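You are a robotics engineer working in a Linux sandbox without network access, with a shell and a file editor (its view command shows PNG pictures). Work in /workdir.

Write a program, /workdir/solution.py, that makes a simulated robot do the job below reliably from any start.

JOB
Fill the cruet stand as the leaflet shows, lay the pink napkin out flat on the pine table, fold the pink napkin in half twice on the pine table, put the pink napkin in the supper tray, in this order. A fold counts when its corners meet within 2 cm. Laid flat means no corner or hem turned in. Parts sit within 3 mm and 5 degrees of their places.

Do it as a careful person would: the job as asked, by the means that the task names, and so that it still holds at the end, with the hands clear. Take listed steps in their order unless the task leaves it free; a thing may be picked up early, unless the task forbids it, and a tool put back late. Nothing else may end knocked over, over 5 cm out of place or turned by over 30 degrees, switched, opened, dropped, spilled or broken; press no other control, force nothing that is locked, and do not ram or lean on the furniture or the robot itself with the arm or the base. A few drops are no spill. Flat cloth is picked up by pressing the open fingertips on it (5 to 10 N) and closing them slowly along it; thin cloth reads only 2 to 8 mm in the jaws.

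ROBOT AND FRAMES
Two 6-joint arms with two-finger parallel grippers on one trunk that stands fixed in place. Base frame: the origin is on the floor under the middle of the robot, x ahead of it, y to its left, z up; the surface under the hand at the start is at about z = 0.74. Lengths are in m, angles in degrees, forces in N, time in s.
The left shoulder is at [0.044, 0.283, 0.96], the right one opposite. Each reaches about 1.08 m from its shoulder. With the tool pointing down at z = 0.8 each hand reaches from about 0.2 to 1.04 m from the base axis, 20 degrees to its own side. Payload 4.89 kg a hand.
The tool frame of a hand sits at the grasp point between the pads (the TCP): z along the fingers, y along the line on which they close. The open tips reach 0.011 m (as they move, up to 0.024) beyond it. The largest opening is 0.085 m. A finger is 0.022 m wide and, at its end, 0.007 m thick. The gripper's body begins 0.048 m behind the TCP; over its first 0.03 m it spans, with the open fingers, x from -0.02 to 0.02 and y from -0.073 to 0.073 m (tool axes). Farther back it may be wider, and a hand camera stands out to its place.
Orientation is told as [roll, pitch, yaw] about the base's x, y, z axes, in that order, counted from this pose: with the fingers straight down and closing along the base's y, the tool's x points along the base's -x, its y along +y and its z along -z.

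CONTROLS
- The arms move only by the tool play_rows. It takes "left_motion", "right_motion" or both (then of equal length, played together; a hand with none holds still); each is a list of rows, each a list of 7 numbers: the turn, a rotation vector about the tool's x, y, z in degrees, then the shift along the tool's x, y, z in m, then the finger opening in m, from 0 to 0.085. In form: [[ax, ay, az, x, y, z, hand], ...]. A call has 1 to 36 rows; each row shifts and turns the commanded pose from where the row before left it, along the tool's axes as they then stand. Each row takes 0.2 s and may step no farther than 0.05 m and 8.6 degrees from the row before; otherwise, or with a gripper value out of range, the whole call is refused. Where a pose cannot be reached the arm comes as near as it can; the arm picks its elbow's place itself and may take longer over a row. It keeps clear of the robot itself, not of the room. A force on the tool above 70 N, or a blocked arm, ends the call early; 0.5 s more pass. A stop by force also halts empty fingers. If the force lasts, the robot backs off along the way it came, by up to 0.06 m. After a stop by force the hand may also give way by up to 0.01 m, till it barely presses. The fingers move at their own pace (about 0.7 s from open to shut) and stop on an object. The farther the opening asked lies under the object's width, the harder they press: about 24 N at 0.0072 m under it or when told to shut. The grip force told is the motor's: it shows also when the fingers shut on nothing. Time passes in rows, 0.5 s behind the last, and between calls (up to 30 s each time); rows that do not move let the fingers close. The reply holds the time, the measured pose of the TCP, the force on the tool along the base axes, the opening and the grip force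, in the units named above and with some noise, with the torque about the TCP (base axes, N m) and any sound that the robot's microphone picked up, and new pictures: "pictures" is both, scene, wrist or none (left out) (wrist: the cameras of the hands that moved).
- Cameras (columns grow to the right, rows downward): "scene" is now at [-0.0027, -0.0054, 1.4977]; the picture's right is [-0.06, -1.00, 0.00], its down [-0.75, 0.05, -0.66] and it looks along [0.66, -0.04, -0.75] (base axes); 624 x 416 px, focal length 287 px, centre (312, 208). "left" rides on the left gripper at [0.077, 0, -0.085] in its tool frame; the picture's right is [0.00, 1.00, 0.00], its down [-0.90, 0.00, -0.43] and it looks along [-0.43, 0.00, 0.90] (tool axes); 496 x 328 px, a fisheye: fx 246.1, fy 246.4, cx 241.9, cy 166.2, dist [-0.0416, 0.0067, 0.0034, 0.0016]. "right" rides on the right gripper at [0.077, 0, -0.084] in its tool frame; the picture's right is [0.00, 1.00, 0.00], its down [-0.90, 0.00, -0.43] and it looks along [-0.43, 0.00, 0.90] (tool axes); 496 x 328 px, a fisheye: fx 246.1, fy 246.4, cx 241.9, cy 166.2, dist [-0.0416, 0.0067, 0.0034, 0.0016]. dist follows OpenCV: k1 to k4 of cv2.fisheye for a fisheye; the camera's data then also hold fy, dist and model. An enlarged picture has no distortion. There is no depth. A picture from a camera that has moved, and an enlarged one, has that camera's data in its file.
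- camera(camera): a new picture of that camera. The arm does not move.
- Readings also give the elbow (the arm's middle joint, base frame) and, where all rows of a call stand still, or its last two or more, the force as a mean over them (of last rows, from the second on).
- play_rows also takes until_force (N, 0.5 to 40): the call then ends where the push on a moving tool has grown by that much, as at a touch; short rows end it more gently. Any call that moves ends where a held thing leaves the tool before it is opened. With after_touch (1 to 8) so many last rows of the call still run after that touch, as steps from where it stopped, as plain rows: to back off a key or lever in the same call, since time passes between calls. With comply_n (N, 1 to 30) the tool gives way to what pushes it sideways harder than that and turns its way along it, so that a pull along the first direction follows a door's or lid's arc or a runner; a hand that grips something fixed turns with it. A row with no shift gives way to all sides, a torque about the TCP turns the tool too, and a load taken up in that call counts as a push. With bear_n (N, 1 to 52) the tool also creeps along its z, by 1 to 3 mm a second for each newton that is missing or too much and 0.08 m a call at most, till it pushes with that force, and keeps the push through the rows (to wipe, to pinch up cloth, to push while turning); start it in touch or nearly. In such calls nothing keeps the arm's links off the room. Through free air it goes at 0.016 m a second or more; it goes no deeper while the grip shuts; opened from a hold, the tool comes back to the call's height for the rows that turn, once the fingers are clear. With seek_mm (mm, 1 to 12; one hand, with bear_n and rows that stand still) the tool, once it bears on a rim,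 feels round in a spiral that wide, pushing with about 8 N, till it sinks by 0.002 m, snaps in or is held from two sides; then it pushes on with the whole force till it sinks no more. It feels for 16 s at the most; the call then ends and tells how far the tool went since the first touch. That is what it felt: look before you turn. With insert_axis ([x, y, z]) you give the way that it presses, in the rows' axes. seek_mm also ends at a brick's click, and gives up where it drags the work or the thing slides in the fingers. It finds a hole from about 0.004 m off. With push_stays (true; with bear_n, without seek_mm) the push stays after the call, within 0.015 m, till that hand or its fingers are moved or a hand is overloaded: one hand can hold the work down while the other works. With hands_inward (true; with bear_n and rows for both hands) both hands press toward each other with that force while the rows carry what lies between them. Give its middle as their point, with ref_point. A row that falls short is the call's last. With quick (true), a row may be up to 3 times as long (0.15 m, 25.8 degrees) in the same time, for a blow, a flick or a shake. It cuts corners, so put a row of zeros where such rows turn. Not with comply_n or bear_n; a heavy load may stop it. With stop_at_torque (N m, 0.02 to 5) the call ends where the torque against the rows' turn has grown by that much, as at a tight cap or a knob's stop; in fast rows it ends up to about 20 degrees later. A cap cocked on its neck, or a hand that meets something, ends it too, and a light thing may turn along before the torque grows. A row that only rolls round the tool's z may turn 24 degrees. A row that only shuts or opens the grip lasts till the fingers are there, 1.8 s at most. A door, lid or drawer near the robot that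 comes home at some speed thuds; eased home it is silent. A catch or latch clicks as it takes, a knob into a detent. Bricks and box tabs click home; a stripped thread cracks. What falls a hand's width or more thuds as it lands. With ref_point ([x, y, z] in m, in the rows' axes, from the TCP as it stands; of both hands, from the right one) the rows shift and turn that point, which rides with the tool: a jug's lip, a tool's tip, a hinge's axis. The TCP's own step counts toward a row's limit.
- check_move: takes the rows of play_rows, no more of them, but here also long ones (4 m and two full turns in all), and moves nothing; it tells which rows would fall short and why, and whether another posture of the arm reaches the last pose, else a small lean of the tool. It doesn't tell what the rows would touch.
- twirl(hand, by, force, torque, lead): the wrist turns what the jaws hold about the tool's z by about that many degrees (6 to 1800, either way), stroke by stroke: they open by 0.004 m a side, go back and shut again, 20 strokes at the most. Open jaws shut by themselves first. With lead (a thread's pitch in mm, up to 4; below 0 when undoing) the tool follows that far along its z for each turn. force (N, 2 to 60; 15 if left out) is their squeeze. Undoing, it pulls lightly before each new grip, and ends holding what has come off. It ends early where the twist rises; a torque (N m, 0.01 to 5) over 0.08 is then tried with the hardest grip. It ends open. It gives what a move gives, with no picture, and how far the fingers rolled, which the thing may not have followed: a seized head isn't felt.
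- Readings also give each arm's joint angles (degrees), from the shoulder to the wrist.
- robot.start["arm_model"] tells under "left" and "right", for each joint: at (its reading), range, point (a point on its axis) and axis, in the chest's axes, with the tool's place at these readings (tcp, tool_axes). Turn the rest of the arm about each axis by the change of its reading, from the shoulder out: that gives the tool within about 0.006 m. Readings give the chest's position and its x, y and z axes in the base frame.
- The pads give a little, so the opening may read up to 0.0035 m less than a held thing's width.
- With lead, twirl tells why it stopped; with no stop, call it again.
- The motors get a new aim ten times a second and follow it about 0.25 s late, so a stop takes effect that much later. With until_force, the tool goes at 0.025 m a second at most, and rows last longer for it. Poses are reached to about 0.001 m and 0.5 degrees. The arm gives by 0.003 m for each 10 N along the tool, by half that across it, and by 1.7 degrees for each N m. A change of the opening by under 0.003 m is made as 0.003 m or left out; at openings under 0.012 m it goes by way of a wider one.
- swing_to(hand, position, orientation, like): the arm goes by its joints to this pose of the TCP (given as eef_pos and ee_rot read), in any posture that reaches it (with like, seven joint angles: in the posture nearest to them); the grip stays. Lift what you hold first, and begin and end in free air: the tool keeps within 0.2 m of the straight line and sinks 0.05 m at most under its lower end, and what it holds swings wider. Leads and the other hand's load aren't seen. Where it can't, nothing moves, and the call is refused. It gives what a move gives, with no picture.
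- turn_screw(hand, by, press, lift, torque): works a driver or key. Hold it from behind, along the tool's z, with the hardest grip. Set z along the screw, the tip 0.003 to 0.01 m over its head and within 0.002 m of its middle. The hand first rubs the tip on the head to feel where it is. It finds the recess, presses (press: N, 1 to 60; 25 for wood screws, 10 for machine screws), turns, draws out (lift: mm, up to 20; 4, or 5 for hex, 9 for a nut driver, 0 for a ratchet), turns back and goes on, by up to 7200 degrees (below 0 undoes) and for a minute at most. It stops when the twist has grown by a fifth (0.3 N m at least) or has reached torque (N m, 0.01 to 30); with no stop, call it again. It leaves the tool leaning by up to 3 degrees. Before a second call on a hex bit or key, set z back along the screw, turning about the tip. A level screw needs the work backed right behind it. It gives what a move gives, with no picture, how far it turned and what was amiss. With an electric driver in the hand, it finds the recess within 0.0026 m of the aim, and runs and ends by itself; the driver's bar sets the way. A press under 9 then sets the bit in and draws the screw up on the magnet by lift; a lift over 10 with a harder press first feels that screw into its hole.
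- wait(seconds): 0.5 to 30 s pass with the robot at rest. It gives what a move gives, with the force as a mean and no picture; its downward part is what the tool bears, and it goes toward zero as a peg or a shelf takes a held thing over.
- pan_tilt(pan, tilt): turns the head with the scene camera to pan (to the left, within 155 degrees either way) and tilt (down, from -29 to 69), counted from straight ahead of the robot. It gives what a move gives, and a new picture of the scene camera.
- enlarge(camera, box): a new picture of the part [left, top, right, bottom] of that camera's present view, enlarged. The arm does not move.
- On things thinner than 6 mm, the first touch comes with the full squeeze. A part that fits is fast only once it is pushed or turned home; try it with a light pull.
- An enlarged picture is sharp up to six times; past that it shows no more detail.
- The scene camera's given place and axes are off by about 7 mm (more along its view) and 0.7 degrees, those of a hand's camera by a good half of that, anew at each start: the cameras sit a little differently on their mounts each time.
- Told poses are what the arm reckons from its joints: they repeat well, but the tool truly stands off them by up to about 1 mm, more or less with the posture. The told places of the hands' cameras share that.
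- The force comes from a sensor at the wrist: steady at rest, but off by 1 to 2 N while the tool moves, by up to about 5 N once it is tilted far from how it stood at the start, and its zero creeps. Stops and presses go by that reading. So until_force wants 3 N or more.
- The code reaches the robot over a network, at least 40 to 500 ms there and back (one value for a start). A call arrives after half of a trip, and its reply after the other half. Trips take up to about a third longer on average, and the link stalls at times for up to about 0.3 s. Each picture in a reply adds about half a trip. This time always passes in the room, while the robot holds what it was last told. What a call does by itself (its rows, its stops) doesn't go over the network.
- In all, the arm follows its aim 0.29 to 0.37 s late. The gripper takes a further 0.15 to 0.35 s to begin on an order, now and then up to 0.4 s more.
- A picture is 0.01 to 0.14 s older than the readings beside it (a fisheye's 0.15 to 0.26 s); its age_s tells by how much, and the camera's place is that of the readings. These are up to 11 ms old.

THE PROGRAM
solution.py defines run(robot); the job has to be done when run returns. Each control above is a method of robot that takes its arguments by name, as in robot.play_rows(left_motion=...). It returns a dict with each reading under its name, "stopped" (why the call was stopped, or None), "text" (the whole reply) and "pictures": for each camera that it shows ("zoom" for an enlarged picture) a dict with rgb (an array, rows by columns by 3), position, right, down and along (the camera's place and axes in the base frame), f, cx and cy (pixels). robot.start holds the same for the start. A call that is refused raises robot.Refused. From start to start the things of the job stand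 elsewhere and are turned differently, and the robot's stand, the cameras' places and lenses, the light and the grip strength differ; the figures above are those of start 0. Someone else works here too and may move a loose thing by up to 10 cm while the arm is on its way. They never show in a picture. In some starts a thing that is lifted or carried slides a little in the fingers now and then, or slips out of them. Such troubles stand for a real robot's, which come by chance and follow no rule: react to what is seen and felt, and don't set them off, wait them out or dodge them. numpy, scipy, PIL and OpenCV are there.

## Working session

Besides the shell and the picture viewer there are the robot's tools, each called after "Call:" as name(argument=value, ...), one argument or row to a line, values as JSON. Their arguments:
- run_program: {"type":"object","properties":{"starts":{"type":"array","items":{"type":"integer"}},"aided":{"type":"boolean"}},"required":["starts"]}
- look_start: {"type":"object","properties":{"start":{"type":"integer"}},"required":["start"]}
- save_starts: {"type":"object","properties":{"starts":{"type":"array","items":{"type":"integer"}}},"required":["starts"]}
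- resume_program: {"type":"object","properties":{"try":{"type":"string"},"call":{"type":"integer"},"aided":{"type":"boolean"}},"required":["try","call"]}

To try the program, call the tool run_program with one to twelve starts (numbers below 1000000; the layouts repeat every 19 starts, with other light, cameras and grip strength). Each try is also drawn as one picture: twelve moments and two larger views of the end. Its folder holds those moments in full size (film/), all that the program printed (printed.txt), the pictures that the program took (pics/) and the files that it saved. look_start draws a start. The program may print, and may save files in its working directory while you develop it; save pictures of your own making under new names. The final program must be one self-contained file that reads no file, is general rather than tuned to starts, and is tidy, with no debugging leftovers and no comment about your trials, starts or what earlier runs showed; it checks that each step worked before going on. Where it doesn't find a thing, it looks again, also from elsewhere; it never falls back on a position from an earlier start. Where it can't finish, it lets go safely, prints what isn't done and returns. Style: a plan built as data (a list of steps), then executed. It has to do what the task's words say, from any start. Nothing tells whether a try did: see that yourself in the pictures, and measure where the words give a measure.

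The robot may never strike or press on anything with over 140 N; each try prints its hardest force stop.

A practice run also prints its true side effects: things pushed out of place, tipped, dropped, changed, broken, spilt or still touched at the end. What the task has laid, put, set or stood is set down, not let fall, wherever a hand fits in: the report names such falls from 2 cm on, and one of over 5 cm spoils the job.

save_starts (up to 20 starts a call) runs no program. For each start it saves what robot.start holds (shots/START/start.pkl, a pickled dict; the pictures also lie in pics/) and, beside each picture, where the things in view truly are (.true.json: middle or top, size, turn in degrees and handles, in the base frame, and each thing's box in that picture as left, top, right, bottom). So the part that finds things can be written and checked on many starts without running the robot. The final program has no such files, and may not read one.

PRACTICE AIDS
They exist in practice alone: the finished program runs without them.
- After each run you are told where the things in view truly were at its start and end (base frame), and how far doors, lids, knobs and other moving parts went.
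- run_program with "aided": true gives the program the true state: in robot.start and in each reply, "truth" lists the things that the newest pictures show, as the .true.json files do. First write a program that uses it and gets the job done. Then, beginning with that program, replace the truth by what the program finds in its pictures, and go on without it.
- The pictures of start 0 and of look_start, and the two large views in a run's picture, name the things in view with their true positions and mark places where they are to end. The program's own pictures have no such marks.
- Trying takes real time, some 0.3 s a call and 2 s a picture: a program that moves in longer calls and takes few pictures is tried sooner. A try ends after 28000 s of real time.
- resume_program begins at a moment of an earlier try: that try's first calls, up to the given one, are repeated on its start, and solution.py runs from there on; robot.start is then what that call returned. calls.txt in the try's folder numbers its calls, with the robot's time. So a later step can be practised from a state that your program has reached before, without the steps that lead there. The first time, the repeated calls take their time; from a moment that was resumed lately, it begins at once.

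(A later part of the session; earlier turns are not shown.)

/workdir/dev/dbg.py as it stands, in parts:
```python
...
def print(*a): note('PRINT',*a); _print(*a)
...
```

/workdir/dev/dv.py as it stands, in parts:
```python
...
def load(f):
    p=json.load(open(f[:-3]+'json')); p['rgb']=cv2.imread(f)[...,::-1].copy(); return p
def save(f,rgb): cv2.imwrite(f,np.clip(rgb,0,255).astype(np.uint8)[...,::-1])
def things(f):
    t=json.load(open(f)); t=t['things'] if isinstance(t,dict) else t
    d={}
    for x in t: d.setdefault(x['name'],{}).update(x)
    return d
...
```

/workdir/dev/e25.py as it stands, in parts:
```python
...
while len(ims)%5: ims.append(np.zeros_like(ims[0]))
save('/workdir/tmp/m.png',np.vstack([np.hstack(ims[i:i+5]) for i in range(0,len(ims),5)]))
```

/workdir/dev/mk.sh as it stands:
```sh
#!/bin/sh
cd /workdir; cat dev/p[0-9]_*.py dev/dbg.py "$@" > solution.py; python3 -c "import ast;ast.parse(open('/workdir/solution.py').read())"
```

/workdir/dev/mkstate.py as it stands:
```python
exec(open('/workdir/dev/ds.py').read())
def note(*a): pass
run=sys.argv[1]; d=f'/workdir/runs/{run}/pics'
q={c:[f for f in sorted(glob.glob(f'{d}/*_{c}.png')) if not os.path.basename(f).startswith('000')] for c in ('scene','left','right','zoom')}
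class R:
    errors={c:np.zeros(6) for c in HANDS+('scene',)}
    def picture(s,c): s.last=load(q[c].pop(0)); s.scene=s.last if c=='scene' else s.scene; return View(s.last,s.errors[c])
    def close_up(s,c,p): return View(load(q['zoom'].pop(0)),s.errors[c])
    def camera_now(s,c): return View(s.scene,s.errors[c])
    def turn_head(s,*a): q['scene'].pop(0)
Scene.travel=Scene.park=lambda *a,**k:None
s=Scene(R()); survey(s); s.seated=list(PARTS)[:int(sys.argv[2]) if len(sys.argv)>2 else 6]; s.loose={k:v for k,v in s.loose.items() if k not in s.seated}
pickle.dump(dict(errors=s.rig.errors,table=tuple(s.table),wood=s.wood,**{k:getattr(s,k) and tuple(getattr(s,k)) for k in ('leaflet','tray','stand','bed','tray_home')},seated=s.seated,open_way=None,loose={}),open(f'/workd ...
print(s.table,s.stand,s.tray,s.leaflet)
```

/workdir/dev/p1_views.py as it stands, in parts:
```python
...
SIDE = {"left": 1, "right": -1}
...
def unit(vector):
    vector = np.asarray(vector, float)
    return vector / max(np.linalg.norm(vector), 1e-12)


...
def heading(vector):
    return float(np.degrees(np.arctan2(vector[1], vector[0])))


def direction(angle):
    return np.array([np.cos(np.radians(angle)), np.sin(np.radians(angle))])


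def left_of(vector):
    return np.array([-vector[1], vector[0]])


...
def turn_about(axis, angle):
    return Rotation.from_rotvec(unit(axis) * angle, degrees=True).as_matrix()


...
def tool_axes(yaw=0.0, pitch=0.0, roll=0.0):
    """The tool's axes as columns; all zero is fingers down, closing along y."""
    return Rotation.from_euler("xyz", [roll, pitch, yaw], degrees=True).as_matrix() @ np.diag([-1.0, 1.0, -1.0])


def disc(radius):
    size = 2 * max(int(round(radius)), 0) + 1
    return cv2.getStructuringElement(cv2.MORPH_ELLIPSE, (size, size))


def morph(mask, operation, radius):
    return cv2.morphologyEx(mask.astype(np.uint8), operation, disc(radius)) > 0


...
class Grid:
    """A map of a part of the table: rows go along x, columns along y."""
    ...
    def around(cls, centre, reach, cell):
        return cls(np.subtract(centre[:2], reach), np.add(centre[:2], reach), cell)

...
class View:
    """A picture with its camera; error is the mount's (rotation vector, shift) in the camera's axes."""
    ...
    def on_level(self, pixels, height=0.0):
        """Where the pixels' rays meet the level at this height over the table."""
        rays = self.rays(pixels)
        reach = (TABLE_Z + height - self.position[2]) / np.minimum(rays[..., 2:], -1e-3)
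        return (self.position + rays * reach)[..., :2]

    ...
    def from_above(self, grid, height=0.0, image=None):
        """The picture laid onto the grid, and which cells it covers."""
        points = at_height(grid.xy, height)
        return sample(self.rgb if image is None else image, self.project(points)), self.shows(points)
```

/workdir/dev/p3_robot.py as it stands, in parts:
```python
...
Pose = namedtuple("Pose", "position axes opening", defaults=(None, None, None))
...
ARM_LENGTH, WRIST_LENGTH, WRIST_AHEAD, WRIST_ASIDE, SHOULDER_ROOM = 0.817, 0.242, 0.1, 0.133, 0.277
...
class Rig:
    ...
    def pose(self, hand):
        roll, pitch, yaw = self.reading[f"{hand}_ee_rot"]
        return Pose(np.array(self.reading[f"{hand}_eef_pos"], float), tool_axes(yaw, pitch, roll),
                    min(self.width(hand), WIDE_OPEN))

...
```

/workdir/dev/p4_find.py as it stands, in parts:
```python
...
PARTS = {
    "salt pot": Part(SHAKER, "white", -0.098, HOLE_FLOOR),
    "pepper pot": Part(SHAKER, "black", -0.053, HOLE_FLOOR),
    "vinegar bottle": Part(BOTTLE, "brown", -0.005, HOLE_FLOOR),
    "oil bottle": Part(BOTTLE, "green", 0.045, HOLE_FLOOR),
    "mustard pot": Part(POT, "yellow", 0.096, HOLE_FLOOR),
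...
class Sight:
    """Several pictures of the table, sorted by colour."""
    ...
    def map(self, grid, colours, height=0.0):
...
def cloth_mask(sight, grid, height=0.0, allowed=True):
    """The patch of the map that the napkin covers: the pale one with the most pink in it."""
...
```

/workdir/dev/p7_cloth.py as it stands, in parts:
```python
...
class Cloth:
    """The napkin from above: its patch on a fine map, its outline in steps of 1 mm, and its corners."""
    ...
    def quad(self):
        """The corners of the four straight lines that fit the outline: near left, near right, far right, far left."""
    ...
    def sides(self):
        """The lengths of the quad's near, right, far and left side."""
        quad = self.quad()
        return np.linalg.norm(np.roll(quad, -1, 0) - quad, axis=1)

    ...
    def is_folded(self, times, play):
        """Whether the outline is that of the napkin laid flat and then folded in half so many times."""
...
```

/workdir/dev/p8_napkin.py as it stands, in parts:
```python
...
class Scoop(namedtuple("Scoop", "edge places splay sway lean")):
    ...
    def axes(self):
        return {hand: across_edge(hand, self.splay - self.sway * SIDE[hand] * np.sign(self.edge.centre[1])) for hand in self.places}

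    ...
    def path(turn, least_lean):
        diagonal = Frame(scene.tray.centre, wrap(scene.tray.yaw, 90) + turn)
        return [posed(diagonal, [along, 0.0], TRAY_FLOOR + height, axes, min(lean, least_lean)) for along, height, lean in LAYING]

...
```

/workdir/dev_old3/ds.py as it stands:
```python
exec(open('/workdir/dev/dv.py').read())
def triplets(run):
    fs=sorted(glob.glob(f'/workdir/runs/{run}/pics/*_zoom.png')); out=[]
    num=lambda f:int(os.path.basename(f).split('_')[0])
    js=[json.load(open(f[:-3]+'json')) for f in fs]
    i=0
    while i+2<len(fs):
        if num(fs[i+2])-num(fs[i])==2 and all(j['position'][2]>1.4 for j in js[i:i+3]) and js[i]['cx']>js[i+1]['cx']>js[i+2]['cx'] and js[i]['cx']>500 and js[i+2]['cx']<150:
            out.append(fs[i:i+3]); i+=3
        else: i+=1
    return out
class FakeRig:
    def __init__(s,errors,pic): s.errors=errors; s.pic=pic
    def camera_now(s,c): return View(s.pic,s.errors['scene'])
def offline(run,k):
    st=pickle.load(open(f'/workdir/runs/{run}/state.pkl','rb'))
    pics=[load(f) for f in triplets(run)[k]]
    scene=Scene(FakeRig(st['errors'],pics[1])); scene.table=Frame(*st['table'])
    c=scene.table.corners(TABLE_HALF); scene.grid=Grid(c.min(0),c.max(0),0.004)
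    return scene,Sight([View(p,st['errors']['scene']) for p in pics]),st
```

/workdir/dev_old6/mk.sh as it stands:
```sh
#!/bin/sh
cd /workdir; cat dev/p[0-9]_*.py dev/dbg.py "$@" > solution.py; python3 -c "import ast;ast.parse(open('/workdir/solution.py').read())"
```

```bash
cd /workdir && sed -n 1,135p dev/p4*.py
```

```text
# ---------------------------------------------------------------- what the things look like

# Tints: log colours less those of the pine table.
PALETTE = {
    "wood": [(0.0, 0.0, 0.0), (-0.25, 0.07, -0.02), (0.2, -0.05, 0.06), (-0.4, -0.01, -0.08)],
    "walnut": [(-0.45, 0.09, 0.07), (-0.7, 0.13, 0.07), (-1.05, 0.13, 0.01), (-0.35, 0.0, 0.14)],
    "white": [(0.48, -0.22, 0.39), (0.1, -0.19, 0.35), (0.55, -0.27, 0.5), (-0.25, -0.16, 0.3)],
    "pink": [(0.2, -0.02, 0.48), (-0.15, 0.08, 0.48), (-0.4, 0.42, 0.75)],
    "black": [(-1.03, -0.07, 0.19), (-1.4, -0.12, 0.25), (-0.8, -0.05, 0.13)],
    "brown": [(-1.0, 0.33, -0.2), (-0.75, 0.27, -0.15), (-1.3, 0.4, -0.1), (-0.9, 0.25, 0.04)],
    "green": [(-0.18, -0.46, -0.56), (-0.43, -0.36, -0.59), (-0.2, -0.3, -0.35)],
    "yellow": [(0.08, -0.02, -1.0), (0.12, -0.05, -0.65), (-0.5, 0.04, -0.95), (-0.94, 0.08, -0.7), (0.0, 0.02, -0.42)],
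    "tray": [(-0.46, -0.52, 0.22), (-0.9, -0.5, 0.22), (-0.3, -0.42, 0.3)],
}
TINT_SPREAD = np.array([0.25, 0.06, 0.09], np.float32)

# profile: (radius, height) up the side; rims: (radius, height, degrees seen on either side of the front);
# tips: how high over the part's foot the fingertips take it; held: its width there.
Shape = namedtuple("Shape", "profile rims tips held")
SHAKER = Shape([(0.016, 0.0), (0.016, 0.048), (0.0135, 0.054), (0.0124, 0.067)],
               [(0.016, 0.0, 75), (0.0135, 0.0536, 70), (0.0124, 0.061, 180)], 0.026, 0.032)
BOTTLE = Shape([(0.018, 0.0), (0.018, 0.049), (0.0095, 0.068), (0.0095, 0.080), (0.0092, 0.098)],
               [(0.018, 0.0, 75), (0.018, 0.049, 110), (0.0095, 0.080, 60), (0.0092, 0.090, 180)], 0.066, 0.019)
POT = Shape([(0.02, 0.0), (0.02, 0.0415)], [(0.02, 0.0, 70), (0.02, 0.0415, 180), (0.017, 0.0415, 180)], 0.018, 0.04)
POT_OUTSIDE = POT._replace(rims=POT.rims[:2])
LID = Shape([(0.021, 0.006), (0.021, 0.009), (0.007, 0.012), (0.007, 0.026)],
            [(0.021, 0.008, 180), (0.007, 0.024, 180)], 0.0135, 0.014)

# hole: along the stand from its middle, left to right with the handle at the back, as on the leaflet;
# seat: the height of the part's foot there.
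Part = namedtuple("Part", "shape colour hole seat")
STAND_TOP, HOLE_FLOOR = 0.02, 0.008
PARTS = {
    "salt pot": Part(SHAKER, "white", -0.098, HOLE_FLOOR),
    "pepper pot": Part(SHAKER, "black", -0.053, HOLE_FLOOR),
    "vinegar bottle": Part(BOTTLE, "brown", -0.005, HOLE_FLOOR),
    "oil bottle": Part(BOTTLE, "green", 0.045, HOLE_FLOOR),
    "mustard pot": Part(POT, "yellow", 0.096, HOLE_FLOOR),
    "mustard lid": Part(LID, "yellow", 0.096, HOLE_FLOOR + 0.036),
}
STAND_HALF, HOLE_ROW, HOLE_PLAY = np.array([0.123, 0.034]), -0.0035, 0.001
HANDLE_ROW, HANDLE_HALF, HANDLE_TOP = 0.027, 0.031, 0.078
TABLE_HALF = np.array([0.35, 0.65])
TRAY_HALF, TRAY_FLOOR, TRAY_RIM = np.array([0.15, 0.12]), 0.004, 0.018
LEAFLET_HALF, LEAFLET_TOP, LEAFLET_LEAN = 0.21, 0.27, 0.35


class Stance(namedtuple("Stance", "foot axes", defaults=(np.eye(3),))):
    """Where a part's foot is and how the part is turned; its third axis runs from the foot to the top."""

    @classmethod
    def fallen(cls, shape, frame):
        """Lying along the frame, with the middle of its body at the frame's centre."""
        radius, length = shape.profile[1]
        axes = turn_about([0, 0, 1], frame.yaw) @ turn_about([0, 1, 0], 90)
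        return cls(at_height(frame.centre, radius) - axes[:, 2] * length / 2, axes)

    def lies(self):
        return self.axes[2, 2] < 0.5

    def end_for_end(self, length):
        return Stance(self.foot + length * self.axes[:, 2], self.axes * [1, -1, -1])


class Frame(namedtuple("Frame", "centre yaw")):
    """A place and a turn on the table."""

    def to_base(self, local):
        along = direction(self.yaw)
        return self.centre + np.asarray(local) @ np.array([along, left_of(along)])

    def to_local(self, xy):
        along = direction(self.yaw)
        return (np.asarray(xy)[..., :2] - self.centre) @ np.column_stack([along, left_of(along)])

    def holds(self, xy, half):
        """Which of these places lie in the box of this half size about the frame's centre."""
        return np.all(np.abs(self.to_local(xy)) < half, -1)

    def is_near(self, other, shift, turn, period=360.0):
        return distance(self.centre, other.centre) < shift and abs(wrap(self.yaw - other.yaw, period)) < turn

    def towards(self, other, part):
        """The frame so far on the way to another."""
        return Frame(self.centre + part * (other.centre - self.centre), self.yaw + part * wrap(other.yaw - self.yaw))

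    def corners(self, half):
        return self.to_base(np.array([[1, 1], [-1, 1], [-1, -1], [1, -1]]) * half)


def colour_shares(view, wood=None):
    """For each colour of the palette, how surely each pixel has it."""
    colours = log_colours(cv2.GaussianBlur(view.rgb, (0, 0), 0.8))
    tint = (colours - (wood_colour(colours[::5, ::5]) if wood is None else wood)) / TINT_SPREAD
    misfit = {name: np.min([np.sum((tint - np.float32(entry / TINT_SPREAD)) ** 2, -1) for entry in entries], 0)
              for name, entries in PALETTE.items()}
    least = np.min(list(misfit.values()), 0)
    weights = {name: np.exp((least - value) / 2) for name, value in misfit.items()}
    total = sum(weights.values())
    return {name: weight / total for name, weight in weights.items()}


def covered_by(view, solids):
    """The pixels that these convex sets of points cover."""
    mask = np.zeros(view.rgb.shape[:2], np.uint8)
    for solid in solids:
        pixels = np.clip(view.project(solid), -5000, 5000).astype(np.float32)
        cv2.fillConvexPoly(mask, np.round(cv2.convexHull(pixels)).astype(np.int32), 1)
    return mask.astype(np.float32)


class Sight:
    """Several pictures of the table, sorted by colour."""

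    def __init__(self, views, shares=None):
        self.views = views
        self.shares = shares or [colour_shares(view) for view in views]

    def without(self, solids):
        """The same sight, with no colour where these solids are."""
        return Sight(self.views, [{colour: share * shown for colour, share in shares.items()}
                                  for shares, shown in zip(self.shares, (1 - covered_by(view, solids) for view in self.views))])

    def __add__(self, other):
        return Sight(self.views + other.views, self.shares + other.shares)

    def best_for(self, points):
        """The view that shows most of these points, and that nearest to its middle, with its colours."""
        def merit(pair):
            view = pair[0]
            return view.shows(points).sum() - distance(view.project(points.mean(0)), view.size / 2) / view.size.sum()

        return max(zip(self.views, self.shares), key=merit)
```

```bash
cd /workdir && grep -n "def cloth_mask" -A32 dev/p4*.py; grep -n "def log_colours" -A22 dev/p*.py | head -40
cat > /tmp/c1.py <<'E'
exec(open('/workdir/dev/ds.py').read())
def note(*a): pass
from multiprocessing import Pool
def work(d):
    fs=sorted(glob.glob(d+'/pics/*.png'),key=lambda f:(int(os.path.basename(f).split('_')[0]),f)); out=[]
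    kind=[os.path.basename(f).split('_')[1][:-4] for f in fs]
    for i in range(len(fs)-2):
        if kind[i]=='zoom' and kind[i+1]=='left' and kind[i+2]=='right':
            p=load(fs[i])
            if p['position'][2]<1.4: continue
            v=View(p); c=v.on_level(v.size/2); g=Grid.around(c,0.28,0.001); s=Sight([v])
            m=cloth_mask(s,g,0.002,v.from_above(g)[1]&(g.xy[...,0]<0.85))
            if m is None: continue
            cl=Cloth(v,g,m,s.map(g,['pink'],0.002))
            if cl.is_folded(1,0.02) and cl.sides()[0]>cl.sides()[1]:
                shade=[]
                for tip in cl.quad()[2:][::-1]:
                    logs,_=v.from_above(g,0.002,np.log(v.rgb+8))
                    sh=cv2.GaussianBlur(logs[...,0]+(logs[...,0]-logs[...,1])/3,(0,0),1.0)
                    near=morph(m,cv2.MORPH_ERODE,5)&(np.linalg.norm(g.xy-tip,axis=-1)<0.06)
                    shade.append(float(np.percentile(cv2.morphologyEx(sh,cv2.MORPH_BLACKHAT,disc(6))[near],99)))
                out.append((d,fs[i:i+3],cl.quad(),shade,fs[i+3:i+7]))
    return out
ds=[d for d in sorted(glob.glob('/workdir/runs/0*')) if int(os.path.basename(d)[:3])>=39]
with Pool(6) as p: res=sum(p.map(work,ds),[])
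pickle.dump(res,open('/tmp/half.pkl','wb'))
for r in res: print(os.path.basename(r[0]),os.path.basename(r[1][0]),np.round(r[3],3))
E
nproc; time python3 /tmp/c1.py
```

```text
270:def cloth_mask(sight, grid, height=0.0, allowed=True):
271-    """The patch of the map that the napkin covers: the pale one with the most pink in it."""
272-    pink = sight.map(grid, ["pink"], height)
273-    pale = allowed & (pink + sight.map(grid, ["white"], height) > 0.5)
274-    labels, count = ndimage.label(morph(pale, cv2.MORPH_CLOSE, 0.003 / grid.cell))
275-    amounts = ndimage.sum(pink, labels, np.arange(1, count + 1)) * grid.cell ** 2
276-    if not count or amounts.max() < 0.0005:
277-        return None
278-    return ndimage.binary_fill_holes(labels == 1 + amounts.argmax())
279-
280-
281-# ---------------------------------------------------------------- fitting outlines to edges
282-
283-def ring(centre, radius, angles):
284-    """Points of a level circle, and its tangents."""
285-    spokes = np.column_stack([direction(np.asarray(angles, float)).T, np.zeros(len(angles))])
286-    return centre + radius * spokes, np.cross([0, 0, 1], spokes)
287-
288-
289-def line(start, end, count):
290-    return np.linspace(start, end, count), np.tile(unit(np.subtract(end, start)), (count, 1))
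291-
292-
293-def joined(pieces):
294-    return tuple(np.vstack(column) for column in zip(*pieces))
295-
296-
297-def part_outline(shape, foot, view, lean=np.eye(3), sunk=0.0):
298-    """The edges that the view shows of a part with its foot at this point, so far sunk into a hole."""
299-    eye = lean.T @ (view.position - foot)
300-    front = heading(eye)
301-    pieces = [ring([0, 0, height], radius, front + np.linspace(-half, half, 30, endpoint=half < 180))
302-              for radius, height, half in shape.rims]
dev/p2_calib.py:5:def log_colours(rgb):
dev/p2_calib.py-6-    """Per pixel: brightness, redness and blueness, as logarithms, so that a colour cast only shifts them."""
dev/p2_calib.py-7-    logs = np.log(np.asarray(rgb, np.float32) + 6.0)
dev/p2_calib.py-8-    return np.stack([logs[..., 1], logs[..., 0] - logs[..., 1], logs[..., 2] - logs[..., 1]], -1)
dev/p2_calib.py-9-
dev/p2_calib.py-10-
dev/p2_calib.py-11-def wood_colour(colours):
dev/p2_calib.py-12-    """The commonest warm colour among these, which is the pine table's."""
dev/p2_calib.py-13-    colours = colours.reshape(-1, 3)
dev/p2_calib.py-14-    warm = colours[(colours[:, 1] > 0.1) & (colours[:, 2] < -0.35) & (colours[:, 0] > 3.6)]
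dev/p2_calib.py-15-    if len(warm) < 50:
dev/p2_calib.py-16-        return np.median(colours, 0)
dev/p2_calib.py-17-    colour = np.median(warm, 0)
dev/p2_calib.py-18-    for _ in range(3):
dev/p2_calib.py-19-        colour = np.median(warm[np.argsort(np.linalg.norm((warm - colour) * [0.3, 1, 1], axis=1))[:len(warm) // 2]], 0)
dev/p2_calib.py-20-    return colour.astype(np.float32)
dev/p2_calib.py-21-
dev/p2_calib.py-22-
dev/p2_calib.py-23-def is_wood(tint):
dev/p2_calib.py-24-    """tint: log colours less the table's."""
dev/p2_calib.py-25-    return (np.abs(tint[..., 0]) < 0.5) & (np.abs(tint[..., 1] + 0.2 * tint[..., 0]) < 0.11) & (np.abs(tint[..., 2]) < 0.2)
dev/p2_calib.py-26-
dev/p2_calib.py-27-
2
040_start18 280_zoom.png [0.035 0.018]
040_start2 126_zoom.png [0.063 0.042]
042_start0 316_zoom.png [0.051 0.024]
042_start1 418_zoom.png [0.028 0.032]
042_start5 320_zoom.png [0.049 0.052]
042_start7 315_zoom.png [0.032 0.025]
046_start0 422_zoom.png [0.016 0.037]
046_start0 743_zoom.png [0.096 0.025]
046_start0 913_zoom.png [0.093 0.026]
046_start1 320_zoom.png [0.027 0.034]
046_start7 305_zoom.png [0.029 0.024]
047_start0 321_zoom.png [0.104 0.021]
047_start1 311_zoom.png [0.026 0.026]
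047_start16 329_zoom.png [0.03  0.031]
047_start17 327_zoom.png [0.007 0.009]
050_start12 379_zoom.png [0.055 0.038]
050_start2 302_zoom.png [0.054 0.022]
050_start3 327_zoom.png [0.014 0.024]
050_start5 310_zoom.png [0.036 0.026]
050_start6 329_zoom.png [0.038 0.025]
051_start10 308_zoom.png [0.029 0.026]
051_start11 292_zoom.png [0.069 0.027]
051_start4 330_zoom.png [0.029 0.232]
051_start7 295_zoom.png [0.048 0.021]
051_start8 311_zoom.png [0.031 0.015]
051_start9 305_zoom.png [0.026 0.03 ]
052_start4 336_zoom.png [0.02  0.184]
056_start4 500_zoom.png [0.028 0.105]
057_start4 403_zoom.png [0.028 0.023]
058_start14 316_zoom.png [0.027 0.025]
058_start15 316_zoom.png [0.05  0.027]
058_start18 320_zoom.png [0.01  0.014]
058_start23 297_zoom.png [0.036 0.045]
058_start36 318_zoom.png [0.021 0.027]
062_start190 342_zoom.png [0.048 0.021]
062_start191 295_zoom.png [0.021 0.024]
062_start192 315_zoom.png [0.024 0.023]
062_start193 498_zoom.png [0.023 0.047]
062_start194 301_zoom.png [0.035 0.112]
062_start195 314_zoom.png [0.03  0.032]
062_start196 293_zoom.png [0.034 0.03 ]
062_start197 291_zoom.png [0.058 0.027]
062_start198 329_zoom.png [0.021 0.019]
062_start199 454_zoom.png [0.025 0.022]
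062_start201 309_zoom.png [0.038 0.017]
065_start202 712_zoom.png [0.029 0.035]
065_start204 306_zoom.png [0.028 0.02 ]
065_start205 314_zoom.png [0.029 0.023]
065_start206 310_zoom.png [0.028 0.021]
065_start207 351_zoom.png [0.04  0.018]
065_start208 294_zoom.png [0.054 0.028]
065_start209 304_zoom.png [0.027 0.019]
065_start210 299_zoom.png [0.026 0.028]
065_start211 306_zoom.png [0.027 0.046]
065_start212 326_zoom.png [0.015 0.039]
065_start213 293_zoom.png [0.031 0.025]
real	2m13.476s
user	4m18.903s
sys	0m2.475s
```

```bash
cd /workdir && cat > /tmp/c2.py <<'E'
exec(open('/workdir/dev/ds.py').read())
res=pickle.load(open('/tmp/half.pkl','rb')); ims=[]
for d,fs,quad,sh,more in res:
    row=[]
    for f,tip in ((fs[1],quad[3]),(fs[2],quad[2])):
        v=View(load(f)); c=tip+0.022*np.sign(quad.mean(0)-tip)
        g=Grid.around(c,0.04,0.0006); im,_=v.from_above(g,0.003); im=np.ascontiguousarray(im[::-1,::-1][:132,:132])
        im=np.clip((im-im.mean()*0.55)*1.6+40,0,255)
        row.append(im)
    im=np.ascontiguousarray(np.hstack(row+[np.zeros((132,4,3))]).astype(np.float32)); cv2.putText(im,os.path.basename(d).replace('start','')+' '+os.path.basename(fs[0])[:3],(3,11),0,0.4,(0,0,255),1,cv2.LINE_AA); ims.append(im)
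while len(ims)%7: ims.append(np.zeros_like(ims[0]))
save('tmp/m.png',np.vstack([np.hstack(ims[i:i+7]) for i in range(0,len(ims),7)]))
E
python3 /tmp/c2.py
```

```text
(no output)
```

View /workdir/tmp/m.png

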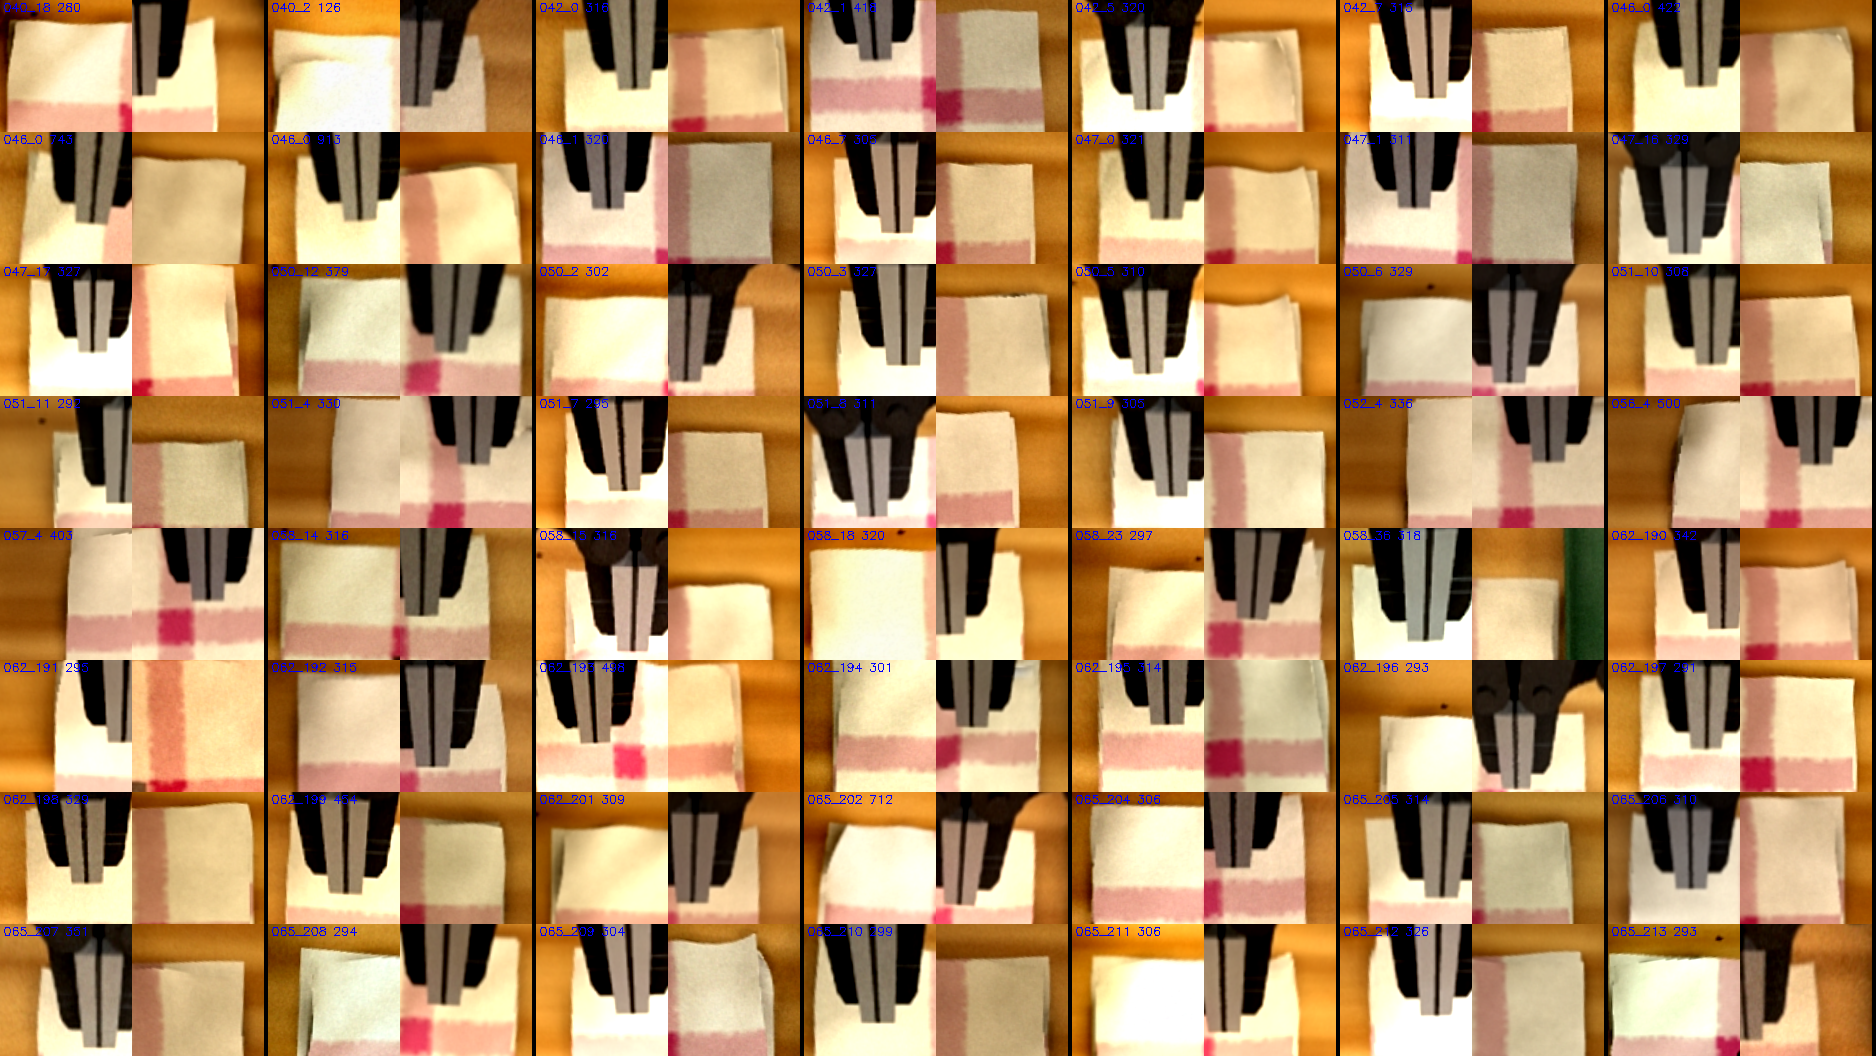

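```bash
cd /workdir && cat > /tmp/c3.py <<'E'
import cv2,numpy as np,sys,os
def crop(f,box=(150,60,350,240),s=2.4):
    im=cv2.imread(f)[box[1]:box[3],box[0]:box[2]]; im=cv2.resize(im,None,fx=s,fy=s,interpolation=cv2.INTER_CUBIC)
    cv2.putText(im,f.split('/')[1][-3:]+' '+os.path.basename(f),(3,14),0,0.5,(255,0,0),1,cv2.LINE_AA); return im
P='runs/065_start202/pics/'
fs=[P+x+'.png' for x in ('678_left','687_left','694_left','699_left','702_left','714_left','695_right','703_right')]
ims=[crop(f) for f in fs]
cv2.imwrite('tmp/m.png',np.vstack([np.hstack(ims[i:i+4]) for i in (0,4)]))
E
python3 /tmp/c3.py
```

```text
(no output)
```

View /workdir/tmp/m.png

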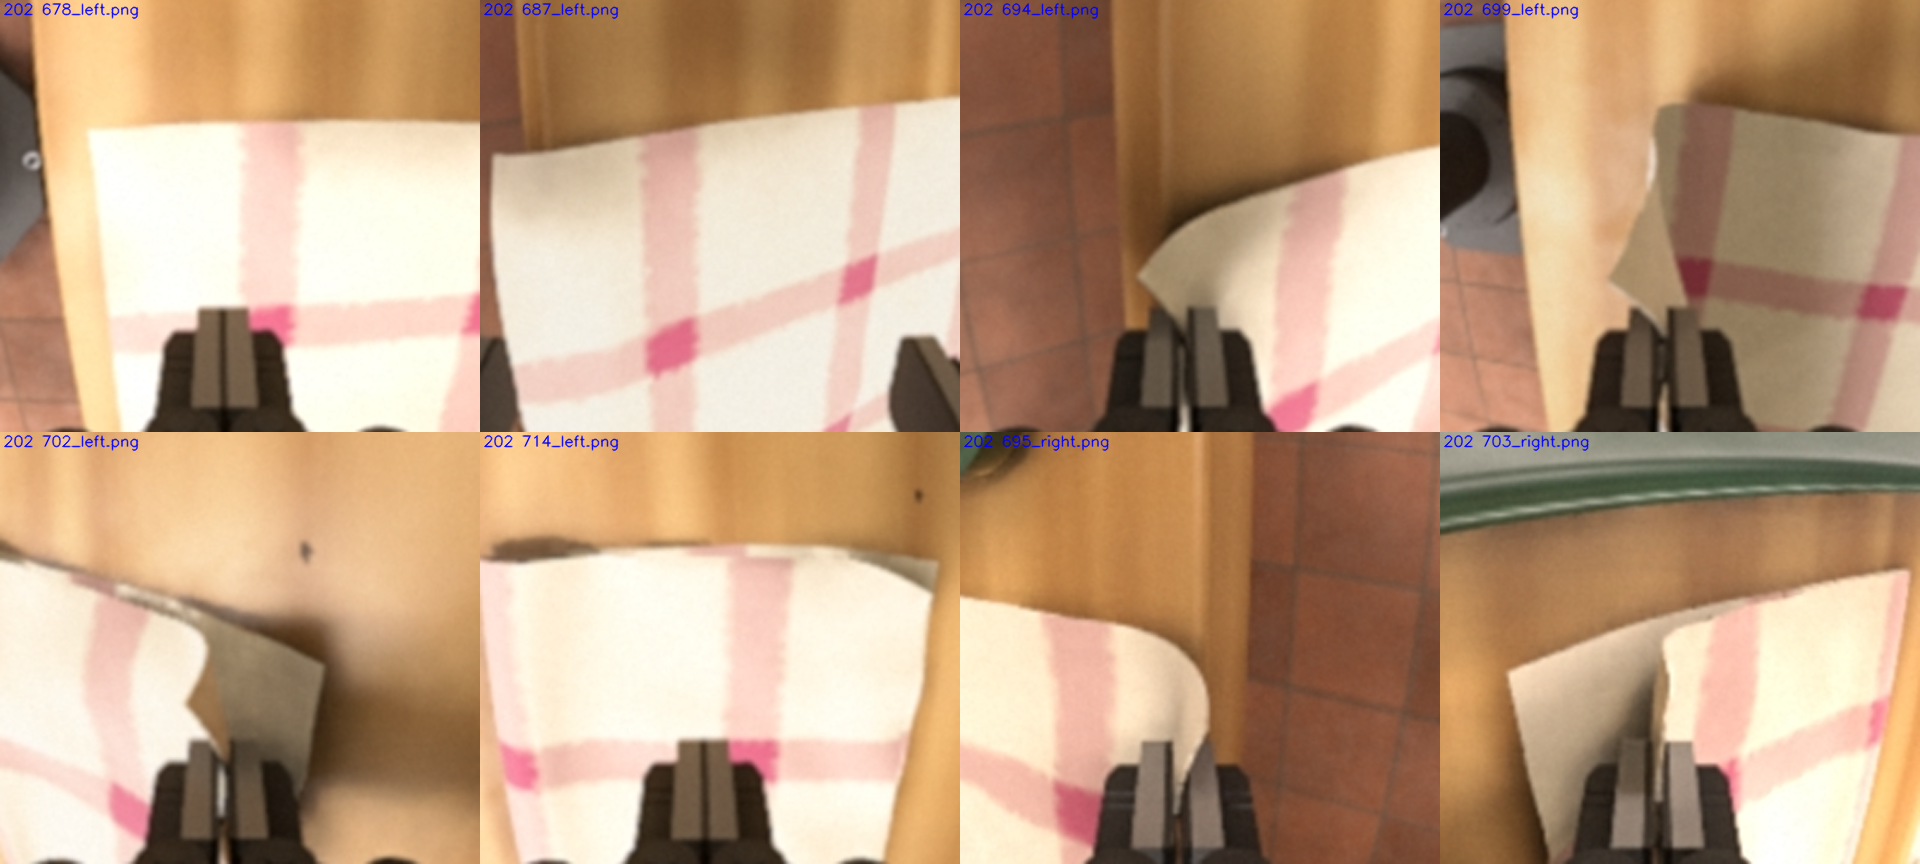

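```bash
cd /workdir && cp -r dev dev_old8 && python3 dev/mkstate.py 065_start203 3 && cat dev/dbg.py && cat > dev/x17.py <<'E'
def _run(robot):
    st=robot.start; print({k:v for k,v in st.items() if k not in ('pictures','arm_model')})
E
sh dev/mk.sh dev/xr.py dev/x17.py
```

```text
Frame(centre=array([ 0.7497, -0.0743]), yaw=np.float64(-0.06377412434985597)) Frame(centre=array([0.7394, 0.3686]), yaw=31.829434332327192) Frame(centre=array([ 0.715 , -0.3887]), yaw=-3.0) Frame(centre=array([ 0.811 , -0.0167]), yaw=-78.0)


# ======== dev only
import time as _t, json as _j, pickle as _p, traceback as _tb
_log=open('log.txt','w'); _t0=_t.time(); _S={'clock':0,'n':0,'truth':{}}
np.set_printoptions(precision=4,suppress=True,linewidth=200)
def _f(x): return f'{x:.4g}' if isinstance(x,float) else str(x)
def note(*a):
    _log.write(f"[{_S['n']} {_t.time()-_t0:.0f}s sim{_S['clock']:.0f}] "+' '.join(_f(x) for x in a)+'\n'); _log.flush()
_print=print
def print(*a): note('PRINT',*a); _print(*a)
def keep(name,rgb): cv2.imwrite(f"k{_S['n']:03d}_{name}.jpg",np.clip(rgb,0,255).astype(np.uint8)[...,::-1])
def truth(name): return _S['truth'].get(name)
def _take(r):
    t=r.get('truth')
    if t:
        for x in (t['things'] if isinstance(t,dict) else t): _S['truth'].setdefault(x['name'],{}).update(x)
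class _Spy:
    def __init__(s,r): s._r=r; s.start=r.start; s.Refused=r.Refused; s._c=open('moves.txt','w'); _take(r.start); _j.dump(r.start.get('truth'),open('truth.json','w'))
    def __getattr__(s,k):
        def call(**kw):
            r=getattr(s._r,k)(**kw); _S['n']+=1; _S['clock']=r.get('clock',_S['clock']); _take(r)
            hs=[h for h in HANDS if h+'_motion' in kw or k=='wait'] if k!='check_move' else []
            s._c.write(f"{_S['n']} t{_S['clock']} {k} "+' '.join(f'{a}={len(b) if a.endswith("motion") else b}' for a,b in kw.items())+' '+' '.join(f"{h[0].upper()} {r[h+'_eef_pos']} {r[h+'_ee_rot']} F{r[h+'_contact_force']} w{r[h+'_gripper_width']} g{r[h+'_grip_force']}" for h in hs)+f" {r.get('stopped') or ''}\n"); s._c.flush()
            if k=='play_rows' and 'last_text' not in _S: _S['last_text']=1; s._c.write(r['text']+'\n'+str(list(r))+'\n')
            if r.get('stopped') or 'sound' in r.get('text','').lower(): note('  stop',r.get('stopped'),[l for l in r['text'].split('\n') if 'sound' in l.lower()])
            return r
        return call
_run=run
_init=Scene.__init__
def _init2(s,rig): _init(s,rig); _S['scene']=s
Scene.__init__=_init2
def run(robot):
    try: _run(_Spy(robot))
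    except Exception: note('CRASH',_tb.format_exc()); _print('CRASH')
    s=_S['scene']; _p.dump(dict(errors=s.rig.errors,table=tuple(s.table),wood=s.wood,**{k:getattr(s,k) and tuple(getattr(s,k)) for k in ('leaflet','tray','stand','bed','tray_home')},seated=s.seated,open_way=s.open_way,loose={k:tuple(v) for k,v in s.loose.items()}),open('state.pkl','wb')); note('END')
import os as _os
START=int(_os.getcwd().split('start')[-1]) if 'start' in _os.getcwd() else -1
note('cwd',_os.getcwd())
def show_cloth(view,c):
    if c is None: note('CLOTH none'); return
    n=truth('pink napkin') or {}
    im=np.ascontiguousarray(view.from_above(c.grid,0.002)[0]); px=lambda p:tuple(np.round(c.grid.pixels(p)).astype(int))
    for p in c.outline[::6]: cv2.circle(im,px(p),0,(0,0,255),-1)
    for k in c.corners: cv2.line(im,px(k.tip),px(k.tip+0.012*k.inward),(0,120,0),1)
    for p in n.get('own_corners',[]): cv2.circle(im,px(np.array(p)),4,(255,0,0),1)
    im=np.ascontiguousarray(im[::-1,::-1]); H,W=im.shape[:2]
    for k in c.corners: x,y=px(k.tip-0.018*k.inward); cv2.putText(im,f'{k.merit:.2f}',(W-x-15,H-y+4),0,0.45,(0,0,0),1,cv2.LINE_AA)
    keep('cloth',im); note('CLOTH area',c.area/0.09,'open',n.get('lies_open'),'top',n.get('top_z'),mm(np.array(n.get('own_corners',[[0,0,0]]))-[0,0,0.74]),'gaps',_gaps(n))
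def snapshot(scene,xy,h,hands=False):
    scene.rig.close_up('scene',box_around(xy,0.2,h))
    if hands:
        for hand in HANDS: scene.rig.picture(hand)
def jaws(scene,hands):
    for hand in hands:
        p=scene.rig.pose(hand); t=p.position+p.axes[:,2]*0.024
        v=scene.rig.close_up(hand,[t+d for d in box_corners((-0.035,0.035),(-0.035,0.035),(-0.02,0.02))]); keep('jaw'+hand[0],v.rgb)
def mm(v): return np.round(np.asarray(v)*1000).astype(int).tolist()
def _gaps(n):
    if 'own_corners' not in n: return ''
    c=np.array(n['own_corners']); return mm(np.linalg.norm(c[:,None]-c,axis=-1)[np.triu_indices(4,1)])
def show_corner(view,grid,patch,corner,found):
    im=np.ascontiguousarray(cv2.resize(view.from_above(grid,0.002)[0],None,fx=2,fy=2)); px=lambda p:tuple(np.round(2*grid.pixels(p)+0.5).astype(int))
    if patch is not None:
        for p in patch.outline[::4]: cv2.circle(im,px(p),0,(0,0,255),-1)
    cv2.circle(im,px(corner.tip),3,(255,255,0),1)
    if found: cv2.line(im,px(found.tip),px(found.tip+0.012*found.inward),(0,120,0),1)
    c=np.array((truth('pink napkin') or {}).get('own_corners',[[0,0,0]]))
    for p in c: cv2.circle(im,px(p),4,(255,0,0),1)
    keep('corner',im[::-1,::-1]); near=c[np.linalg.norm(c[:,:2]-corner.tip,axis=1)<0.045]
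    note('  corner seen-expected',found and mm(found.tip-corner.tip),'true-expected',mm(near-[*corner.tip,0.74]))
def gauge(scene,tag):
    if truth('pink napkin'):
        scene.rig.robot.enlarge(camera='scene',box=[200,100,460,300]); n=truth('pink napkin'); note('  TRUE',tag,mm(np.array(n['own_corners'])-[0,0,0.74]),'gaps',_gaps(n),'top',n['top_z'],'tips',[mm(p.position+p.axes[:,2]*0.0245-[0,0,0.74]) for p in map(scene.rig.pose,HANDS)])
TRIES=4
_note=note
def note(*a):
    _note(*a)
    if _t.time()-_t0>2700 and a[0]=='STEP' or _t.time()-_t0>3000 and a[0]=='  front': _note('TIMEOUT'); raise RuntimeError('too long')
```

Call:
resume_program(
  try="065_start203",
  call=113,
)

```text
start 203: the program crashed; ended at 192 s after 0 calls; force stops 0; side effects: pressed on wall garden east with the arm or base; picture: runs/066_start203/film.png
truly, at the start (base frame, m): cruet stand middle [0.74, 0.368, 0.779], turned 32.0 degrees; salt pot middle [0.658, 0.21, 0.773], turned -3.0 degrees; pepper pot middle [0.473, 0.244, 0.773], turned -36.0 degrees; vinegar bottle middle [0.572, 0.472, 0.789], turned -13.0 degrees; oil bottle middle [0.463, 0.382, 0.789], turned -51.0 degrees; mustard pot middle [0.466, 0.123, 0.761], turned 125.0 degrees; mustard lid middle [0.572, 0.126, 0.753], turned 80.0 degrees; pink napkin middle [0.629, -0.057, 0.759], its own corners [[0.625, 0.011, 0.746], [0.701, -0.057, 0.741], [0.617, -0.174, 0.741], [0.5, -0.049, 0.741]], 27% lying open; pine table top [0.75, -0.07, 0.74], turned -90.0 degrees; supper tray top [0.714, -0.387, 0.744], turned -94.0 degrees; supper tray middle [0.714, -0.387, 0.749], turned -94.0 degrees; cruet leaflet middle [0.904, 0.001, 0.873], turned -78.0 degrees
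truly, at the end (base frame, m): cruet stand middle [0.74, 0.368, 0.779], turned 32.0 degrees; salt pot middle [0.658, 0.314, 0.781], turned -7.0 degrees; pepper pot middle [0.698, 0.337, 0.781], turned 19.0 degrees; vinegar bottle middle [0.737, 0.362, 0.797], turned -63.0 degrees; oil bottle middle [0.461, 0.452, 0.758], turned 2.0 degrees; mustard pot middle [0.466, 0.123, 0.761], turned 125.0 degrees; mustard lid middle [0.572, 0.126, 0.753], turned 80.0 degrees; pink napkin middle [0.629, -0.057, 0.759], its own corners [[0.625, 0.011, 0.746], [0.701, -0.057, 0.741], [0.617, -0.174, 0.741], [0.5, -0.049, 0.741]], 27% lying open; pine table top [0.75, -0.07, 0.74], turned -90.0 degrees; supper tray top [0.714, -0.387, 0.744], turned -94.0 degrees
]\nright_ee_rot: [0.2, -0.2, -0.2]\nright_contact_force: [0.0, -0.1, 0.1]\nright_moment: [-0.01, 0.0, 0.01]\nright_gripper_width: 0.085\nright_grip_force: 0.0\nright_joint angles: [-41.4, -22.0, 0.0, 113.9, 92.1, 89.8, -41.2]\nright_elbow: [-0.0551, -0.31, 1.3539]\nleft joints allow a turn about the tool's z of: [40.0, -300.0]\nthe left forearm leant on something, up to 182 N\nchest position: [-0.0002, -0.0022, 0.9601]\nchest axes: [[1.0, 0.0, 0.0002], [0.0, 1.0, 0.0025], [-0.0002, -0.0025, 1.0]]\nhead pan, tilt: [-7.5, 53.2]\nhardest press of base, trunk or arm so far: 175 N\nstops so far: 1\nstopped in row 15 (left hand): the arm was blocked (forearm on something outside); the commanded pose is now the measured one", 'clock': 191.7, 'left_eef_pos': [0.4573, 0.4298, 0.8951], 'left_ee_rot': [-0.6, -27.7, -87.5], 'left_contact_force': [-1.4, 2.6, -0.8], 'left_moment': [-0.25, -0.2, 0.16], 'left_gripper_width': 0.0601, 'left_grip_force': 0.1, 'left_joint angles': [-36.4, -1.0, 0.0, 130.2, 112.3, 67.5, -127.4], 'left_elbow':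 [0.0582, 0.4101, 1.385], 'right_eef_pos': [0.3989, -0.5422, 1.0974], 'right_ee_rot': [0.2, -0.2, -0.2], 'right_contact_force': [0.0, -0.1, 0.1], 'right_moment': [-0.01, 0.0, 0.01], 'right_gripper_width': 0.085, 'right_grip_force': 0.0, 'right_joint angles': [-41.4, -22.0, 0.0, 113.9, 92.1, 89.8, -41.2], 'right_elbow': [-0.0551, -0.31, 1.3539], "left joints allow a turn about the tool's z of": [40.0, -300.0], 'the left forearm leant on something, up to 182 N': '', 'chest position': [-0.0002, -0.0022, 0.9601], 'chest axes': [[1.0, 0.0, 0.0002], [0.0, 1.0, 0.0025], [-0.0002, -0.0025, 1.0]], 'head pan, tilt': [-7.5, 53.2], 'hardest press of base, trunk or arm so far': '175 N', 'stops so far': 1, 'stopped in row 15 (left hand)': 'the arm was blocked (forearm on something outside); the commanded pose is now the measured one'}
Traceback (most recent call last):
  File "solution.py", line 2497, in run
    s=_S['scene']; _p.dump(dict(errors=s.rig.errors,table=tuple(s.table),wood=s.wood,**{k:getattr(s,k) and tuple(getattr(s,k)) for k in ('leaflet','tray','stand','bed','tray_home')},seated=s.seated,open_way=s.open_way,loose={k:tuple(v) for k,v in s.loose.items()}),open('state.pkl','wb')); note('END')
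      ~~^^^^^^^^^
KeyError: 'scene'
```

```bash
cd /workdir && cat > /tmp/k.py <<'E'
exec(open('/workdir/dev/ds.py').read())
st=pickle.load(open('shots/13/start.pkl','rb'))
def joints(hand,q):
    model=st['arm_model'][hand]; turn,shift,js=np.eye(3),np.array([0,-0.002,0.96]),[]
    for point,axis,at,now in zip(model['point'],model['axis'],model['at'],q):
        js.append(shift+turn@point); swing=turn_about(axis,now-at) if any(axis) else np.eye(3); shift,turn=js[-1]-turn@swing@point,turn@swing
    return np.array(js)
def forearm_end(hand,pose):
    wrist=pose.position-WRIST_LENGTH*pose.axes[:,2]
    out=wrist[:2]-[0.06,0.42*SIDE[hand]]
    facing=heading(out)+SIDE[hand]*np.degrees(np.arcsin(min(WRIST_ASIDE/np.linalg.norm(out),1)))
    n=np.append(left_of(direction(facing)),0)
    return wrist+WRIST_AHEAD*unit(np.cross(n,pose.axes[:,2]))+WRIST_ASIDE*SIDE[hand]*n,facing
print(joints('left',[-36.4,-1.0,0,130.2,112.3,67.5,-127.4]))
print('block',forearm_end('left',Pose(np.array([0.4573,0.4298,0.8951]),tool_axes(-87.5,-27.7,-0.6))))
print(joints('right',[-41.4,-22.0,0.0,113.9,92.1,89.8,-41.2]))
print('park R',forearm_end('right',Pose(np.array([0.4,-0.54,1.1]),tool_axes())))
for n,p,a in [('park',[0.4,0.54,1.1],tool_axes()),('goal',[0.461,0.452,0.88],tool_axes(-90,-30)),('look',[0.461,0.46,0.895],tool_axes(0)),('vin',[0.572,0.472,0.895],tool_axes(0)),('vin2',[0.9,0.472,0.895],tool_axes(0)),('above',[0.73,0.35,1.05],tool_axes(0)),('aside',[0.48,0.5,0.96],tool_axes(0))]:
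    print(n,forearm_end('left',Pose(np.array(p),a)))
for s in range(19):
    t=pickle.load(open(f'shots/{s}/start.pkl','rb')); th=things(glob.glob(f'shots/{s}/pics/*scene.true.json')[0]) if glob.glob(f'shots/{s}/pics/*scene.true.json') else None
    ty=th['pine table']['top'][1]
    print(s,ty,t['left_eef_pos'],t['left_ee_rot'],forearm_end('left',Pose(np.array(t['left_eef_pos']),tool_axes()))[0][1]-ty-0.65, max(v['middle'][1] for k,v in th.items() if k in PARTS)-ty-0.65, th['cruet stand']['middle'][1]-ty-0.65)
E
python3 /tmp/k.py; grep -h "leant\|hardest press" runs/0[45]*/moves.txt runs/0[45]*/log.txt | head
```

```text
[[0.06   0.418  0.96  ]
 [0.1419 0.3069 0.96  ]
 [0.1419 0.3069 0.96  ]
 [0.0582 0.408  1.3849]
 [0.3027 0.5883 1.1372]
 [0.3781 0.486  1.1372]
 [0.4562 0.4961 1.0197]]
block (array([0.2993, 0.5937, 1.138 ]), np.float64(35.97112417221135))
[[ 0.06   -0.422   0.96  ]
 [ 0.1512 -0.3185  0.96  ]
 [ 0.1512 -0.3185  0.96  ]
 [-0.0548 -0.3115  1.354 ]
 [ 0.2391 -0.5706  1.341 ]
 [ 0.3231 -0.4753  1.341 ]
 [ 0.3986 -0.5413  1.2413]]
park R (array([ 0.2372, -0.5745,  1.342 ]), np.float64(-41.08632603646875))
park (array([0.2372, 0.5745, 1.342 ]), np.float64(41.08632603646875))
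goal (array([0.3043, 0.6174, 1.1237]), np.float64(38.9362234149557))
look (array([0.3142, 0.5384, 1.137 ]), np.float64(24.967221006446884))
vin (array([0.4313, 0.5609, 1.137 ]), np.float64(20.776507704243535))
vin2 (array([0.7733, 0.5799, 1.137 ]), np.float64(12.634977609044508))
above (array([0.6179, 0.473 , 1.292 ]), np.float64(5.422391464961717))
aside (array([0.3282, 0.5681, 1.202 ]), np.float64(28.908257228481446))Traceback (most recent call last):
  File "/tmp/k.py", line 23, in <module>
    print(s,ty,t['left_eef_pos'],t['left_ee_rot'],forearm_end('left',Pose(np.array(t['left_eef_pos']),tool_axes()))[0][1]-ty-0.65, max(v['middle'][1] for k,v in th.items() if k in PARTS)-ty-0.65, th['cruet stand']['middle'][1]-ty-0.65)
                                                                                                                                   ~~~^^^^^^^^^^^^^^^^^^^^^^^^^^^^^^^^^^^^^^^^^^^^^^^^^^^^
  File "/tmp/k.py", line 23, in <genexpr>
    print(s,ty,t['left_eef_pos'],t['left_ee_rot'],forearm_end('left',Pose(np.array(t['left_eef_pos']),tool_axes()))[0][1]-ty-0.65, max(v['middle'][1] for k,v in th.items() if k in PARTS)-ty-0.65, th['cruet stand']['middle'][1]-ty-0.65)
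                                                                                                                                       ~^^^^^^^^^^
KeyError: 'middle'
```

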